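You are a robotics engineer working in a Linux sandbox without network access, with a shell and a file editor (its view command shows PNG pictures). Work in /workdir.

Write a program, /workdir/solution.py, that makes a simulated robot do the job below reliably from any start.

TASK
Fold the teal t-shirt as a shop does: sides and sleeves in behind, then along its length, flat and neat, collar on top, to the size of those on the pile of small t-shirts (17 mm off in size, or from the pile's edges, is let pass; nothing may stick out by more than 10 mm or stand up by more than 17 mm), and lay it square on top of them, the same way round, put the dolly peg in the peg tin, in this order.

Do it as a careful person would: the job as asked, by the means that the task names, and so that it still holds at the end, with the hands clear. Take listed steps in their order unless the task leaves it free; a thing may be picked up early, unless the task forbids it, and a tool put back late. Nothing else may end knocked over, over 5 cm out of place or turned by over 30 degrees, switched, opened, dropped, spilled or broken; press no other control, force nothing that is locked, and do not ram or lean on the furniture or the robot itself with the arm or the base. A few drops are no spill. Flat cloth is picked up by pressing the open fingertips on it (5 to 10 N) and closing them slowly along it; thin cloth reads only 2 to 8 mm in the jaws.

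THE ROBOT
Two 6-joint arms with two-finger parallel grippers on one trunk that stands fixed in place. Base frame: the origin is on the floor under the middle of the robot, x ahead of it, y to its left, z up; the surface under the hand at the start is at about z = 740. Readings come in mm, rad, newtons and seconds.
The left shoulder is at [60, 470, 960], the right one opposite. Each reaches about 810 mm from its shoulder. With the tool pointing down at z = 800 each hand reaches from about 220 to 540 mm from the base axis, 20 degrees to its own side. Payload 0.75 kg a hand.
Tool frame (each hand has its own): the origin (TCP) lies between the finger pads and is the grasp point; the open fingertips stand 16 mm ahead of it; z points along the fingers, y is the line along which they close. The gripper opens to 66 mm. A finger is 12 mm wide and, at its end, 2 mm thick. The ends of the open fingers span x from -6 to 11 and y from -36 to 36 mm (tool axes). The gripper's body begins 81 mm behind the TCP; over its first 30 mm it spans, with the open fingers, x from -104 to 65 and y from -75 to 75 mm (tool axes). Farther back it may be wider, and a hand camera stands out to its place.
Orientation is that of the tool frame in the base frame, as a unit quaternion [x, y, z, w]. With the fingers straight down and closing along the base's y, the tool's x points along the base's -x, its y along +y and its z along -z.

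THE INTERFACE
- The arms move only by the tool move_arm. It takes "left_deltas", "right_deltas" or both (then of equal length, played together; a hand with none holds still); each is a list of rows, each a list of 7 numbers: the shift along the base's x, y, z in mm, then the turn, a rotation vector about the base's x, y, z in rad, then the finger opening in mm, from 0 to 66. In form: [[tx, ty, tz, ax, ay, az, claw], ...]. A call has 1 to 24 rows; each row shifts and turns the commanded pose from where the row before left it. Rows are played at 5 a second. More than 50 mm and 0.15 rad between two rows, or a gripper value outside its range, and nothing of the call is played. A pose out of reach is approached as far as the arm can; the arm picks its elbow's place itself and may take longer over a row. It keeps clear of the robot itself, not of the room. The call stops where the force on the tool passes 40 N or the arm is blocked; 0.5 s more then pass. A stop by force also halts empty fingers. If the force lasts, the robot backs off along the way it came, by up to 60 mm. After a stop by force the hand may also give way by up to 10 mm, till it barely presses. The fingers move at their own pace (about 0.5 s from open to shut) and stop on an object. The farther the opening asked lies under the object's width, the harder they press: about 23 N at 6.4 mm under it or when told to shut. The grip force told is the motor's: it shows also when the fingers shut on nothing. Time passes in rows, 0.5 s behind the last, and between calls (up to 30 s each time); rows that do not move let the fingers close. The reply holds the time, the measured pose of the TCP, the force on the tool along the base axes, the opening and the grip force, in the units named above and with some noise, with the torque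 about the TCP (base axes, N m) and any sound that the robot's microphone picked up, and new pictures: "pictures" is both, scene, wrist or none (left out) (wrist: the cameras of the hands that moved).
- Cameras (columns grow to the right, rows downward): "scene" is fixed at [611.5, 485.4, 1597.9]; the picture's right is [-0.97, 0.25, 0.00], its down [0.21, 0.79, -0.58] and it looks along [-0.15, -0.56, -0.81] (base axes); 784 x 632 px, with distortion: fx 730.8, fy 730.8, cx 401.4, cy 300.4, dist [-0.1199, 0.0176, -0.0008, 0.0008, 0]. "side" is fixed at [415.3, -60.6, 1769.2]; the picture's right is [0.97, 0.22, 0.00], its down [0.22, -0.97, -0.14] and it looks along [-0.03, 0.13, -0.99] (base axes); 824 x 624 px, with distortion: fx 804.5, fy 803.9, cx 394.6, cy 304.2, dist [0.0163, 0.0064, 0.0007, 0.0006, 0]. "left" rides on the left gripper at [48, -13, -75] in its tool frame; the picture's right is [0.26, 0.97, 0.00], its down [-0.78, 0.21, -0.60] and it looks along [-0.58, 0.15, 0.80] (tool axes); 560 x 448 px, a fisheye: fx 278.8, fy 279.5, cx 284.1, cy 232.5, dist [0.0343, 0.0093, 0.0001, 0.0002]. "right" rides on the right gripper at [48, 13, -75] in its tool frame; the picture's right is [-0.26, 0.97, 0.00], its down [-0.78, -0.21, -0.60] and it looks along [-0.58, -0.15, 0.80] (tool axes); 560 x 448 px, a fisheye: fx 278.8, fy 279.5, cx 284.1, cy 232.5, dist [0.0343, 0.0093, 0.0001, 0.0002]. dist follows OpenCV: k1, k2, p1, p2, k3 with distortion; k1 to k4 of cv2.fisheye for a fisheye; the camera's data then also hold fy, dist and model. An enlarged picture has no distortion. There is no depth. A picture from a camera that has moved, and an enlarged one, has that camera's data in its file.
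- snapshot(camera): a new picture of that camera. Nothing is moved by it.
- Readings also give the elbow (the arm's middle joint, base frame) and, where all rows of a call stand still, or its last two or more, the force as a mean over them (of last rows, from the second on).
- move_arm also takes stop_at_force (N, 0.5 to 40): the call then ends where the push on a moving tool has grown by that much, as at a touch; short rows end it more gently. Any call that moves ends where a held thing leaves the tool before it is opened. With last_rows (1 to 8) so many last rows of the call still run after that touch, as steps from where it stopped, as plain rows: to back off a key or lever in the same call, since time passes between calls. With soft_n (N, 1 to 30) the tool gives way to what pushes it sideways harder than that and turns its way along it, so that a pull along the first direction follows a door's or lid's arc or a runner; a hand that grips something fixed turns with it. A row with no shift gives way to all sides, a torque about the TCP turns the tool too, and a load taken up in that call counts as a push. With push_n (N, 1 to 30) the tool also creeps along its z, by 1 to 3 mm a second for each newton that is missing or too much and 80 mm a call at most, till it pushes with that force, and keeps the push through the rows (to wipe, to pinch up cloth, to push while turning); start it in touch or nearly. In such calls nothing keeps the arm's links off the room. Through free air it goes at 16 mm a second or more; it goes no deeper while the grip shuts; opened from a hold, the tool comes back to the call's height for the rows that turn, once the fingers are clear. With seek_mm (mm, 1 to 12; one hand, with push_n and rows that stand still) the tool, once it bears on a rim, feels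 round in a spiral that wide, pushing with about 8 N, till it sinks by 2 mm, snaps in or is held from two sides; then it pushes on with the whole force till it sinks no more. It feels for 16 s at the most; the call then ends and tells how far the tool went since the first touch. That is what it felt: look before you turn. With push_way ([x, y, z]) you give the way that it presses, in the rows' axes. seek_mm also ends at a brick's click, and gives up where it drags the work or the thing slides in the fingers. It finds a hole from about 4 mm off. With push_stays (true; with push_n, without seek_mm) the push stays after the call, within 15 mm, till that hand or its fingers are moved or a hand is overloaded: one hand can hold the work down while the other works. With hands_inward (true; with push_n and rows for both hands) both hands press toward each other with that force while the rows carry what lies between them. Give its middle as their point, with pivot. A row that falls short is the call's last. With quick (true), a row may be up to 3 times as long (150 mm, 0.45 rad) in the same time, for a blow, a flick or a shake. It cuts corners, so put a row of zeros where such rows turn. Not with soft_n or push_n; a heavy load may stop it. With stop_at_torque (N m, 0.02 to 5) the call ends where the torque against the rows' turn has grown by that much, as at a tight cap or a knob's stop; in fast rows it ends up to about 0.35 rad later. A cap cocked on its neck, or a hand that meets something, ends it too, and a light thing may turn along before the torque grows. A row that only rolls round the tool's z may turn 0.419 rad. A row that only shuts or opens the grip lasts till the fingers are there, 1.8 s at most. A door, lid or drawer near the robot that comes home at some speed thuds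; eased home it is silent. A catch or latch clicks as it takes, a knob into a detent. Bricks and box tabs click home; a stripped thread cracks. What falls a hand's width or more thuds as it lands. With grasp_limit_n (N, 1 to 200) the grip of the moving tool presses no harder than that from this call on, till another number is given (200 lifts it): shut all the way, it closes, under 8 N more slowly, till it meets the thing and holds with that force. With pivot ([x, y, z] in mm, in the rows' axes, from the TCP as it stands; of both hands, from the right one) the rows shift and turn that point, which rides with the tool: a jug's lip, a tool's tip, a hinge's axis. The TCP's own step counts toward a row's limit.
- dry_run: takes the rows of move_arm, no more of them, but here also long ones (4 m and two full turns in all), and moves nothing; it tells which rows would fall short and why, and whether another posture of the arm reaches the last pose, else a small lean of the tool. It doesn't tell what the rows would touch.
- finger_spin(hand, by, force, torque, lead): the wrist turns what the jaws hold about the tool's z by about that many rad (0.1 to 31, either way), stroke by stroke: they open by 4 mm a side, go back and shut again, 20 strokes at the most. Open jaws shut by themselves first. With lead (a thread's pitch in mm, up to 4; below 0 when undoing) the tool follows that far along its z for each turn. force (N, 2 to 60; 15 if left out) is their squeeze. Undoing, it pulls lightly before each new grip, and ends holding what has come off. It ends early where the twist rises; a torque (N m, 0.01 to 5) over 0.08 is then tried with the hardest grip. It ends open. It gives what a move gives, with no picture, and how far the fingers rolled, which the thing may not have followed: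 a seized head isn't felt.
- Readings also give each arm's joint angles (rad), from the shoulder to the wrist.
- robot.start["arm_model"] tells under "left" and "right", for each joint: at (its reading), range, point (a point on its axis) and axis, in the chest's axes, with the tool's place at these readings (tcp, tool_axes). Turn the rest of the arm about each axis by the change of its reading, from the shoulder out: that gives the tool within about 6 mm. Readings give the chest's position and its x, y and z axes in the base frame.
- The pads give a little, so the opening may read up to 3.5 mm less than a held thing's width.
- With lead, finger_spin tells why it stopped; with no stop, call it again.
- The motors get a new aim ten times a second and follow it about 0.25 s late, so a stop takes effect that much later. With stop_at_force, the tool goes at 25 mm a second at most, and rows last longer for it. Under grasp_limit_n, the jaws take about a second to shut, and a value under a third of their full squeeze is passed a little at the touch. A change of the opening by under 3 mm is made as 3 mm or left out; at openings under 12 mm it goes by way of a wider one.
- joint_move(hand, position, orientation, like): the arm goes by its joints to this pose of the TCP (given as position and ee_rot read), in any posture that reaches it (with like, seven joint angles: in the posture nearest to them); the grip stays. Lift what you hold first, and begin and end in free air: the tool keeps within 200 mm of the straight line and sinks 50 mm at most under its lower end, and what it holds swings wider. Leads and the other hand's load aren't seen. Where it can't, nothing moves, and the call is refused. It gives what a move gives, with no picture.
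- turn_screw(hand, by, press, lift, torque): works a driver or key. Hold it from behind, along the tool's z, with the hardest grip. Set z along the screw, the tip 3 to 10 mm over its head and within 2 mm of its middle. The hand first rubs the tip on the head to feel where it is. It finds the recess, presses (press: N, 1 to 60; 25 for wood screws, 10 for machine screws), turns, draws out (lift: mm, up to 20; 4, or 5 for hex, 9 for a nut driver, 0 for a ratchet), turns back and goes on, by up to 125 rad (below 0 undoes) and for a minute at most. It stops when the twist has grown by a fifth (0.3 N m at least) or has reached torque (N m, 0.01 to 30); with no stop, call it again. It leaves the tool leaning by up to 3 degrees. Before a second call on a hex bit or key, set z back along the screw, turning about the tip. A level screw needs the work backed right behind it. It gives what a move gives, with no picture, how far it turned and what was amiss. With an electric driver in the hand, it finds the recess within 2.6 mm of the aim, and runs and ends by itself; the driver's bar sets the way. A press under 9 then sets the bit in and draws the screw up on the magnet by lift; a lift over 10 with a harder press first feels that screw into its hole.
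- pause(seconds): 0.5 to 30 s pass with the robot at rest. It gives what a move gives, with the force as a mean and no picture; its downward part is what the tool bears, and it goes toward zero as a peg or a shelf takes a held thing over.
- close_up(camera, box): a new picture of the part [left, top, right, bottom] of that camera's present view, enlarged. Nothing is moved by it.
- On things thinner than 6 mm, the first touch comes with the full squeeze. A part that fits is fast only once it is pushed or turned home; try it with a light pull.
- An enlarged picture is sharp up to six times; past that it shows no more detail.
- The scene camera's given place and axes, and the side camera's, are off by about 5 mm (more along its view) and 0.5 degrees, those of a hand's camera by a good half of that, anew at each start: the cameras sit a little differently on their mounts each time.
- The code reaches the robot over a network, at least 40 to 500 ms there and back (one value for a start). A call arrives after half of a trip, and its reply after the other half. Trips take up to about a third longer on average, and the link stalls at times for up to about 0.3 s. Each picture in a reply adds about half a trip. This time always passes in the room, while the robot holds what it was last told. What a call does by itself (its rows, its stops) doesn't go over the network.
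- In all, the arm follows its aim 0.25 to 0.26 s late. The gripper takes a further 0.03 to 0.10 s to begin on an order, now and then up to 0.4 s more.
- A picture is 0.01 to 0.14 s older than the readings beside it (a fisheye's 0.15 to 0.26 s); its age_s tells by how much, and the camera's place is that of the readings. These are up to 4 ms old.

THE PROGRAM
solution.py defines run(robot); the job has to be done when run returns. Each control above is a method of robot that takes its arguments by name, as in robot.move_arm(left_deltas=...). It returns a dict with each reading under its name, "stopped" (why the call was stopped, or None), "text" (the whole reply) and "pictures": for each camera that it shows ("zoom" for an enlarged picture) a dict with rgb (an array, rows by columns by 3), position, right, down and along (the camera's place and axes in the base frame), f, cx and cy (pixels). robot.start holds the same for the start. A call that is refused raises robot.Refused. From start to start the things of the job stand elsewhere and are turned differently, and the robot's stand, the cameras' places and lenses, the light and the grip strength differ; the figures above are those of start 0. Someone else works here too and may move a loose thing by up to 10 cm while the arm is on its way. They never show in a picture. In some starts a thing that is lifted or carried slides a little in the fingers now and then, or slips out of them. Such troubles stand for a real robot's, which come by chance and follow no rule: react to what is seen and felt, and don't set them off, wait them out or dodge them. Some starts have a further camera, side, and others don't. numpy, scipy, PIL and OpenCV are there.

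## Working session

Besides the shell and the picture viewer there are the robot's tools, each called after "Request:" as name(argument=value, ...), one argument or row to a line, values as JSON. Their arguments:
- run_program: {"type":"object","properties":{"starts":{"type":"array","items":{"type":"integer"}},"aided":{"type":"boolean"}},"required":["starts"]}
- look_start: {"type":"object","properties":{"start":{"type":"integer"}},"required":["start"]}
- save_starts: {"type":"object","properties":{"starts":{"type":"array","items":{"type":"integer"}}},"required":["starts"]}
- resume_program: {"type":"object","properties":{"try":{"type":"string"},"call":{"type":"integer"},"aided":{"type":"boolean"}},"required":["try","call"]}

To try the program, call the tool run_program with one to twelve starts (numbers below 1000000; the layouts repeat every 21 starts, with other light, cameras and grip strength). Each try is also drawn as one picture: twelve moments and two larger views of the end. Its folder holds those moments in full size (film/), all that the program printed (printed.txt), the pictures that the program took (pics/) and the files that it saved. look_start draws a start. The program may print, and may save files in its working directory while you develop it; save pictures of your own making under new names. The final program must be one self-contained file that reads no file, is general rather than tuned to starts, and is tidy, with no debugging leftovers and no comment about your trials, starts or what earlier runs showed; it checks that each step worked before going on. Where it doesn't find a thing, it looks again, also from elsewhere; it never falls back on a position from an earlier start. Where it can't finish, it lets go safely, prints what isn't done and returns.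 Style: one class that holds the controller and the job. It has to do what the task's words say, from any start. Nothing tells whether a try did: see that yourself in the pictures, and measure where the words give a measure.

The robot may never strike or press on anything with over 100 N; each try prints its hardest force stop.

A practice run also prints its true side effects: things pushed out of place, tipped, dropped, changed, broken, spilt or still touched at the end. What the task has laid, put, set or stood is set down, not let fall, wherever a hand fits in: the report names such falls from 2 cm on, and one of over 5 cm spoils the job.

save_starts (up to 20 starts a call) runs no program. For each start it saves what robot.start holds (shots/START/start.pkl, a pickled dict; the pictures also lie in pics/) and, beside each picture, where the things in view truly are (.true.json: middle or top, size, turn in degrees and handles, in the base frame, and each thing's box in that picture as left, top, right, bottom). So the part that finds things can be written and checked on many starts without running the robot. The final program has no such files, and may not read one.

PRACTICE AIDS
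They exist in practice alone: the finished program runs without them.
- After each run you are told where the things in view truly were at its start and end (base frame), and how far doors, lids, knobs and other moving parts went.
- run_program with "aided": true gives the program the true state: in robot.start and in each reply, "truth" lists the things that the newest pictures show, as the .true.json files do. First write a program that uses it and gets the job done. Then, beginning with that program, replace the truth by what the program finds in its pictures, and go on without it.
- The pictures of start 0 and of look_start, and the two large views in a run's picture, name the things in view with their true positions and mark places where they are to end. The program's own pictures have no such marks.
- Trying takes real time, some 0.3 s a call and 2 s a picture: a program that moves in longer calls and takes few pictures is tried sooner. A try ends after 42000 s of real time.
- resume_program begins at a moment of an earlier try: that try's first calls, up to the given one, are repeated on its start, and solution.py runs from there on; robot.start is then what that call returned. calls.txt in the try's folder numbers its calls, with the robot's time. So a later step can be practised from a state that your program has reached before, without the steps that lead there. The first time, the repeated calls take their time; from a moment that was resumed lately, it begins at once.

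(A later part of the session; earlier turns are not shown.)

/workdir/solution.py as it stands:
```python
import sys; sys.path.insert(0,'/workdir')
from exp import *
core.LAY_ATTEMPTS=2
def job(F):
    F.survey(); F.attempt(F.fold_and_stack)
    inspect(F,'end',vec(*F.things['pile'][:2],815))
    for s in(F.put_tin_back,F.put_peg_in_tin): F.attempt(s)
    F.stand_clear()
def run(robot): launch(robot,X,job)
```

```bash
cd /workdir; for d in runs/042*; do echo $d $(grep -c LAYBY $d/out.txt) $(cat $d/printed.txt | head -c 200); grep -E "^(LYING|TIDY|STACK|Trace)" $d/out.txt | cut -c1-130; grep REPORT $d/out.txt | tail -1 | cut -c1-130; done
```

```text
runs/042_start126 15 Not done (fold and stack): the t-shirt could not be spread out
STACK True [ 2.1 -1.2  1.6  0. ]
LYING
TIDY False
REPORT on1 com [-6. 12.] neck [ 74. -75.] [[-113, -63], [96, -81], [64, 103], [-93, 65]] z 18.0 54.0 slab [522.0, -540.0] -59.0
runs/042_start127 7
STACK True [ 1.4 -1.2  1.6  0. ]
LYING [[-7, 5], [8, 5], [11, -11], [-10, -11]] over [ 3.7 -1.   1.9 -2.7] size [223.5 182.4] 0.908
LYING [[-4, 9], [7, 9], [4, 4], [-1, 4]] over [-2.5 -6.   0.2  2.7] size [223.  182.5] 0.921
LYING [[7, -12], [-3, -11], [1, 2], [3, 2]] over [-1.3  7.   0.3 -5.1] size [228.2 181.3] 0.911
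LYING [[11, -4], [-4, -4], [4, 3], [4, 3]] over [-1.5 -1.8  5.   2. ] size [227.9 185.1] 0.913
LYING [[11, -4], [-2, -4], [6, 1], [3, 1]] over [-0.5 -1.4  7.  -1. ] size [231.7 183.9] 0.908
TIDY True
REPORT on5 com [-6.  7.] neck [120.   6.] [[-90, -74], [94, -89], [124, 68], [-106, 81]] z 13.0 44.0 slab [375.0, -682.0] -95.0
runs/042_start130 2
STACK True [ 1.9 -1.2  1.6  0. ]
LYING [[-10, 3], [1, 3], [-10, 10], [0, 10]] over [ -2.7  -1.9 -14.5   2.5] size [209.2 180.8] 0.864
LYING [[10, -7], [2, -8], [-7, 16], [20, 15]] over [-3.   2.5 -4.1  3. ] size [213.8 175.8] 0.892
LYING [[-10, 4], [-2, 4], [-7, 7], [-5, 7]] over [ -2.2  -5.6 -12.6  -1.9] size [213.9 176.2] 0.907
LYING [[11, -5], [-2, -5], [-6, 14], [16, 14]] over [-3.5 -1.1 -1.1  2.1] size [214.7 174.4] 0.916
LYING [[-8, 3], [-2, 4], [-5, 4], [-6, 4]] over [ -0.9  -6.  -11.6  -2.1] size [213.8 177.9] 0.911
LYING [[11, -4], [-1, -5], [-6, 13], [16, 13]] over [-3.5 -2.1  0.7  1.2] size [215.4 174.3] 0.918
LYING [[-5, 3], [-2, 3], [-3, 3], [-4, 3]] over [-2.3 -6.6 -9.1 -1.7] size [214.5 177.8] 0.942
TIDY True
REPORT on7 com [-13.   4.] neck [95.  0.] [[-103, -77], [88, -86], [87, 87], [-111, 81]] z 14.0 42.0 slab [462.0, -579.0] -68.0
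runs/042_start131 9
STACK True [ 1.9 -1.2  1.6  0. ]
LYING [[4, -2], [-2, -2], [-2, 5], [4, 5]] over [-0.9 -8.8 -1.  11.5] size [221.7 191.4] 0.905
LYING [[9, -4], [-1, -4], [3, 2], [4, 2]] over [-1.7 -7.   4.6 10.5] size [228.7 189.7] 0.920
LYING [[8, -3], [-1, -3], [3, 3], [4, 3]] over [-1.7 -7.   4.6 10.5] size [228.5 189.8] 0.919
LYING [[10, -4], [-1, -4], [3, 4], [6, 4]] over [-1.6 -7.   5.3 10.1] size [229.3 189.3] 0.919
TIDY False
STACK True [ 1.9 -1.2  1.6  0. ]
LYING [[-4, 4], [9, 4], [-2, 8], [6, 8]] over [-5.  -5.5 -2.  -1.4] size [220.1 177.7] 0.894
LYING [[-8, 4], [14, 4], [9, -9], [-3, -8]] over [-3.9 -4.   0.7 -5. ] size [216.9 179.9] 0.892
LYING [[-15, 4], [11, 5], [2, -8], [-6, -7]] over [ 0.6 -3.2 -2.8 -5.9] size [220.4 178.7] 0.885
LYING [[-2, -2], [9, -2], [-5, 3], [11, 3]] over [-3.6 -0.4  1.2 -8.5] size [222.8 175.6] 0.893
LYING [[-11, 2], [6, 3], [2, -5], [-6, -5]] over [ 1.7 -4.8 -2.2 -5.6] size [222.4 176.6] 0.895
LYING [[0, -1], [5, -1], [-1, 2], [7, 2]] over [-2.6 -3.   0.4 -7.5] size [223.1 174.9] 0.896
LYING [[-9, 3], [7, 3], [4, -3], [-7, -3]] over [ 2.2 -3.6 -0.4 -5.1] size [226.5 178.7] 0.891
TIDY True
REPORT on7 com [-11.   3.] neck [111. -13.] [[-106, -74], [111, -94], [81, 82], [-115, 71]] z 13.0 37.0 slab [519.0, -666.0] -69.0
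runs/042_start133 2
STACK True [ 1.9 -1.2  1.6  0. ]
LYING [[-30, -4], [-14, -4], [-27, -1], [-17, 0]] over [ 17.2  -0.1 -18.4  -9. ] size [225.5 176.3] 0.886
LYING [[-9, -12], [-15, -12], [-22, 6], [-1, 5]] over [ 15.    3.4 -10.1  -8. ] size [227.5 174.3] 0.897
LYING [[-6, -9], [-11, -10], [-19, 9], [2, 8]] over [13.3  2.3 -6.7 -5.8] size [229.  172.7] 0.895
LYING [[1, -7], [-9, -7], [-17, 15], [9, 15]] over [12.4 -0.6 -2.1 -1.5] size [232.8 172.5] 0.889
LYING [[-7, -6], [-1, -6], [-3, -12], [-5, -12]] over [  5.9  -0.4  -3.9 -12.8] size [230.5 174.9] 0.899
LYING [[-8, -5], [-1, -5], [-9, -4], [0, -4]] over [  6.6  -1.5  -5.7 -12.8] size [226.8 171.6] 0.909
LYING [[-2, -7], [-1, -7], [-5, -4], [1, -4]] over [  5.5  -0.9   0.7 -11.3] size [232.3 174. ] 0.909
TIDY True
REPORT on7 com [-17.  -3.] neck [104. -18.] [[-106, -88], [107, -87], [89, 76], [-111, 67]] z 13.0 38.0 slab [509.0, -619.0] -68.0
runs/042_start134 2
STACK True [ 1.5 -1.2  1.6  0. ]
LYING [[-2, -7], [-12, -7], [-8, 3], [-5, 3]] over [ -6.1   5.4 -16.2  -4.3] size [204.3 182.8] 0.869
LYING [[-6, -1], [3, -1], [-3, 1], [0, 2]] over [ -7.5   1.  -11.7  -6.4] size [210.6 178.7] 0.886
LYING [[5, -7], [-2, -7], [-3, 4], [6, 4]] over [-7.1  2.5 -2.4 -6.3] size [213.6 176.7] 0.899
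LYING [[9, -2], [-4, -2], [-1, 6], [6, 7]] over [-7.4 -2.9 -1.2 -0.4] size [214.8 181.4] 0.923
LYING [[6, -2], [-2, -3], [9, -7], [-5, -7]] over [-4.3 -2.9 -2.9 -4.4] size [218.4 179.3] 0.913
LYING [[0, -4], [-4, -4], [0, -3], [-4, -3]] over [-2.4 -1.1 -6.8 -6.5] size [217.  178.1] 0.921
LYING [[-2, -2], [-4, -2], [2, -4], [-7, -4]] over [ 0.6 -1.2 -5.2 -4.4] size [221.4 180.7] 0.931
TIDY True
REPORT on7 com [-13.   4.] neck [100.  -9.] [[-103, -78], [111, -65], [93, 80], [-116, 62]] z 14.0 43.0 slab [549.0, -680.0] -94.0
runs/042_start137 2
STACK True [ 1.5 -1.2  1.6  0. ]
LYING [[-15, 6], [-2, 6], [-11, 9], [-6, 10]] over [11.7 -5.  -6.4  3.4] size [231.5 182.5] 0.910
LYING [[4, -3], [-3, -4], [-12, 18], [13, 17]] over [10.1 -0.7  2.1  1.5] size [233.9 182.8] 0.906
LYING [[-2, -5], [7, -5], [9, -15], [-4, -16]] over [-0.7  4.  -1.5 -5. ] size [221.9 185.7] 0.928
LYING [[-5, 0], [7, 0], [-1, -5], [3, -5]] over [-1.  -2.5 -1.5 -3.1] size [225.7 181.9] 0.914
LYING [[-8, 4], [8, 4], [-3, -4], [3, -4]] over [ 0.1 -5.7 -1.6 -3.1] size [228.6 178.9] 0.908
LYING [[2, -2], [7, -2], [-2, 0], [11, 0]] over [-1.8 -2.5  4.1 -5.1] size [228.5 178.5] 0.913
LYING [[-7, 3], [7, 3], [3, -8], [-4, -7]] over [ 3.3 -3.8 -0.4 -3. ] size [227.2 181.3] 0.927
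TIDY True
REPORT on7 com [-12.  -4.] neck [107.  -9.] [[-97, -90], [114, -76], [94, 75], [-112, 69]] z 13.0 37.0 slab [492.0, -664.0] -90.0
runs/042_start138 2
STACK True [ 1.8 -1.2  1.6  0. ]
LYING [[7, -8], [5, -8], [5, -4], [7, -4]] over [-6.9 13.2 -1.9 -5.3] size [213.8 192.5] 0.914
LYING [[13, -2], [2, -2], [9, -2], [6, -2]] over [-6.3  7.  -0.2  3.5] size [218.6 196.1] 0.931
LYING [[11, -4], [-1, -4], [3, 0], [7, 0]] over [-4.3  8.4 -0.3  1.7] size [219.3 195.2] 0.942
LYING [[4, 1], [-1, 1], [3, -2], [1, -2]] over [-3.6  7.1 -4.   1.5] size [220.5 195.1] 0.942
LYING [[6, 0], [-2, 0], [4, -2], [0, -2]] over [-4.9  7.1 -0.8  0.2] size [223.2 193.8] 0.946
TIDY True
REPORT on5 com [-10.   3.] neck [102.   7.] [[-102, -79], [80, -97], [103, 84], [-105, 77]] z 14.0 39.0 slab [520.0, -560.0] -72.0
runs/042_start139 16 Not done (fold and stack): the t-shirt could not be spread out
STACK True [ 2.2 -0.9  1.6  0.5]
LYING [[-14, -17], [10, -16], [-2, -34], [-3, -33]] over [ -7.5  26.5  -7.9 -18.4] size [213.8 190.5] 0.787
LYING [[-12, -18], [4, -18], [-9, -22], [1, -22]] over [-0.3 23.3 -7.  -9.5] size [218.6 199.7] 0.799
LYING [[8, -26], [-9, -33], [-35, 25], [34, 17]] over [ 5.3 21.9 -7.6  3.4] size [218.9 206.4] 0.791
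LYING [[-2, -30], [-20, -33], [-34, 11], [11, 8]] over [  5.5  22.1 -12.6  -6. ] size [213.4 200.4] 0.833
LYING [[1, -32], [-23, -35], [-34, 10], [12, 8]] over [  6.   22.3 -12.2  -6. ] size [212.8 201.1] 0.836
LYING [[-4, -29], [-19, -32], [-34, 10], [11, 7]] over [  6.   22.6 -12.2  -6. ] size [212.8 201.1] 0.835
LYING [[0, -32], [-22, -35], [-34, 10], [11, 7]] over [  5.5  22.1 -12.6  -6. ] size [213.8 199.7] 0.833
LYING [[0, -32], [-23, -35], [-34, 10], [12, 8]] over [  5.5  22.1 -12.6  -6. ] size [213.7 199.7] 0.833
LYING [[1, -32], [-23, -35], [-35, 12], [13, 9]] over [  5.5  22.2 -12.7  -6. ] size [212.9 201.3] 0.837
LYING [[-2, -31], [-20, -34], [-35, 12], [13, 9]] over [  5.5  22.2 -12.7  -6.1] size [213.1 201.4] 0.836
LYING [[-1, -31], [-21, -34], [-35, 12], [13, 9]] over [  5.5  22.2 -12.7  -6. ] size [213.1 201.4] 0.835
LYING [[1, -33], [-23, -35], [-34, 11], [12, 8]] over [  5.5  23.  -12.2  -6. ] size [213.1 200.6] 0.838
LYING [[0, -32], [-20, -35], [-34, 11], [13, 8]] over [  5.5  23.  -12.2  -6. ] size [213.  199.7] 0.837
LYING [[1, -32], [-22, -35], [-34, 11], [12, 8]] over [  5.5  23.  -12.2  -6. ] size [213.  200.6] 0.837
TIDY False
REPORT on14 com [-18. -18.] neck [ 39. -77.] [[-114, -119], [85, -113], [82, 12], [-78, 83]] z 17.0 56.0 slab [734.0, -242.0] -50.
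runs/042_start140 3
STACK True [ 1.6 -1.2  1.6  0. ]
LYING [[-6, 0], [0, 0], [-9, 5], [2, 5]] over [ 0.7 -3.3 -9.8 -3.6] size [216.9 176.3] 0.903
LYING [[9, -7], [-3, -8], [-8, 9], [14, 9]] over [ 1.  -0.8  2.3 -5.3] size [220.3 172.9] 0.905
LYING [[-7, 2], [-2, 2], [-7, 3], [-1, 3]] over [ 3.  -7.3 -7.6 -3.9] size [221.4 174.3] 0.911
LYING [[9, -5], [-4, -5], [-7, 9], [12, 9]] over [ 1.3 -3.1  3.1 -4. ] size [222.9 174. ] 0.913
LYING [[-5, 1], [-3, 1], [-5, 1], [-2, 1]] over [ 4.4 -6.1 -5.2 -4.5] size [224.5 175.1] 0.903
LYING [[-2, 0], [-2, 0], [-4, 1], [0, 1]] over [ 3.1 -5.6 -3.5 -5. ] size [225.7 175.5] 0.924
TIDY True
REPORT on6 com [-11.   2.] neck [105.  -4.] [[-111, -78], [119, -58], [95, 84], [-115, 69]] z 13.0 35.0 slab [435.0, -634.0] -84.0
runs/042_start141 2
STACK True [ 1.8 -1.2  1.6  0. ]
LYING [[-36, 11], [8, 15], [-16, -2], [-12, 1]] over [ 8.5 -6.3 -1.7  0.9] size [233.9 182. ] 0.896
LYING [[20, -10], [-2, -11], [-9, 19], [27, 17]] over [ 0.8  5.9  9.1 -3. ] size [224.6 179.4] 0.920
LYING [[-12, 4], [0, 4], [-5, -1], [-7, -1]] over [ 8.7 -3.2  1.4 -3.3] size [235.9 180.4] 0.873
LYING [[18, -10], [-8, -11], [-9, 15], [20, 14]] over [ 0.5  3.8  7.1 -6.7] size [226.3 180.3] 0.912
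LYING [[-2, 0], [-7, 0], [-4, 3], [-5, 3]] over [ 6.4  0.9  3.3 -0.2] size [237.6 185.8] 0.869
LYING [[-4, 4], [5, 4], [5, -5], [-4, -5]] over [ 3.3 -0.5  8.2 -0.1] size [234.5 186.2] 0.885
LYING [[-1, 2], [2, 2], [7, -6], [-6, -6]] over [ 4.5  0.5  7.  -0.3] size [236.7 186.5] 0.892
TIDY True
REPORT on7 com [-5. -2.] neck [114.   2.] [[-105, -77], [111, -97], [89, 92], [-120, 61]] z 11.0 31.0 slab [460.0, -587.0] -73.0
runs/042_start143 3
STACK True [ 2.  -1.2  1.6  0. ]
LYING [[-23, 4], [6, 5], [-10, -4], [-6, -3]] over [ 2.2  4.6 -8.1 -6.6] size [220. 184.] 0.925
LYING [[13, -16], [-13, -16], [-9, 5], [9, 5]] over [-0.4  8.9 -2.6 -5.2] size [218.8 180. ] 0.942
LYING [[7, -2], [-6, -1], [-5, 7], [7, 7]] over [ 0.5 -0.1 -2.   3.2] size [223.6 186.5] 0.935
LYING [[-2, 1], [2, 1], [1, -8], [-1, -8]] over [-8.6  4.7 -1.1 -2.2] size [218.  186.8] 0.932
LYING [[2, -1], [-3, -1], [-1, -3], [0, -3]] over [-5.3  0.4 -0.3 -1.1] size [220.5 185.4] 0.931
LYING [[-1, 2], [2, 2], [1, -4], [0, -4]] over [-6.8  1.8  0.6 -1.2] size [219.8 186.9] 0.934
TIDY True
REPORT on6 com [-5. -1.] neck [114.  -2.] [[-100, -90], [116, -96], [97, 92], [-108, 79]] z 12.0 31.0 slab [606.0, -594.0] -66.0
```

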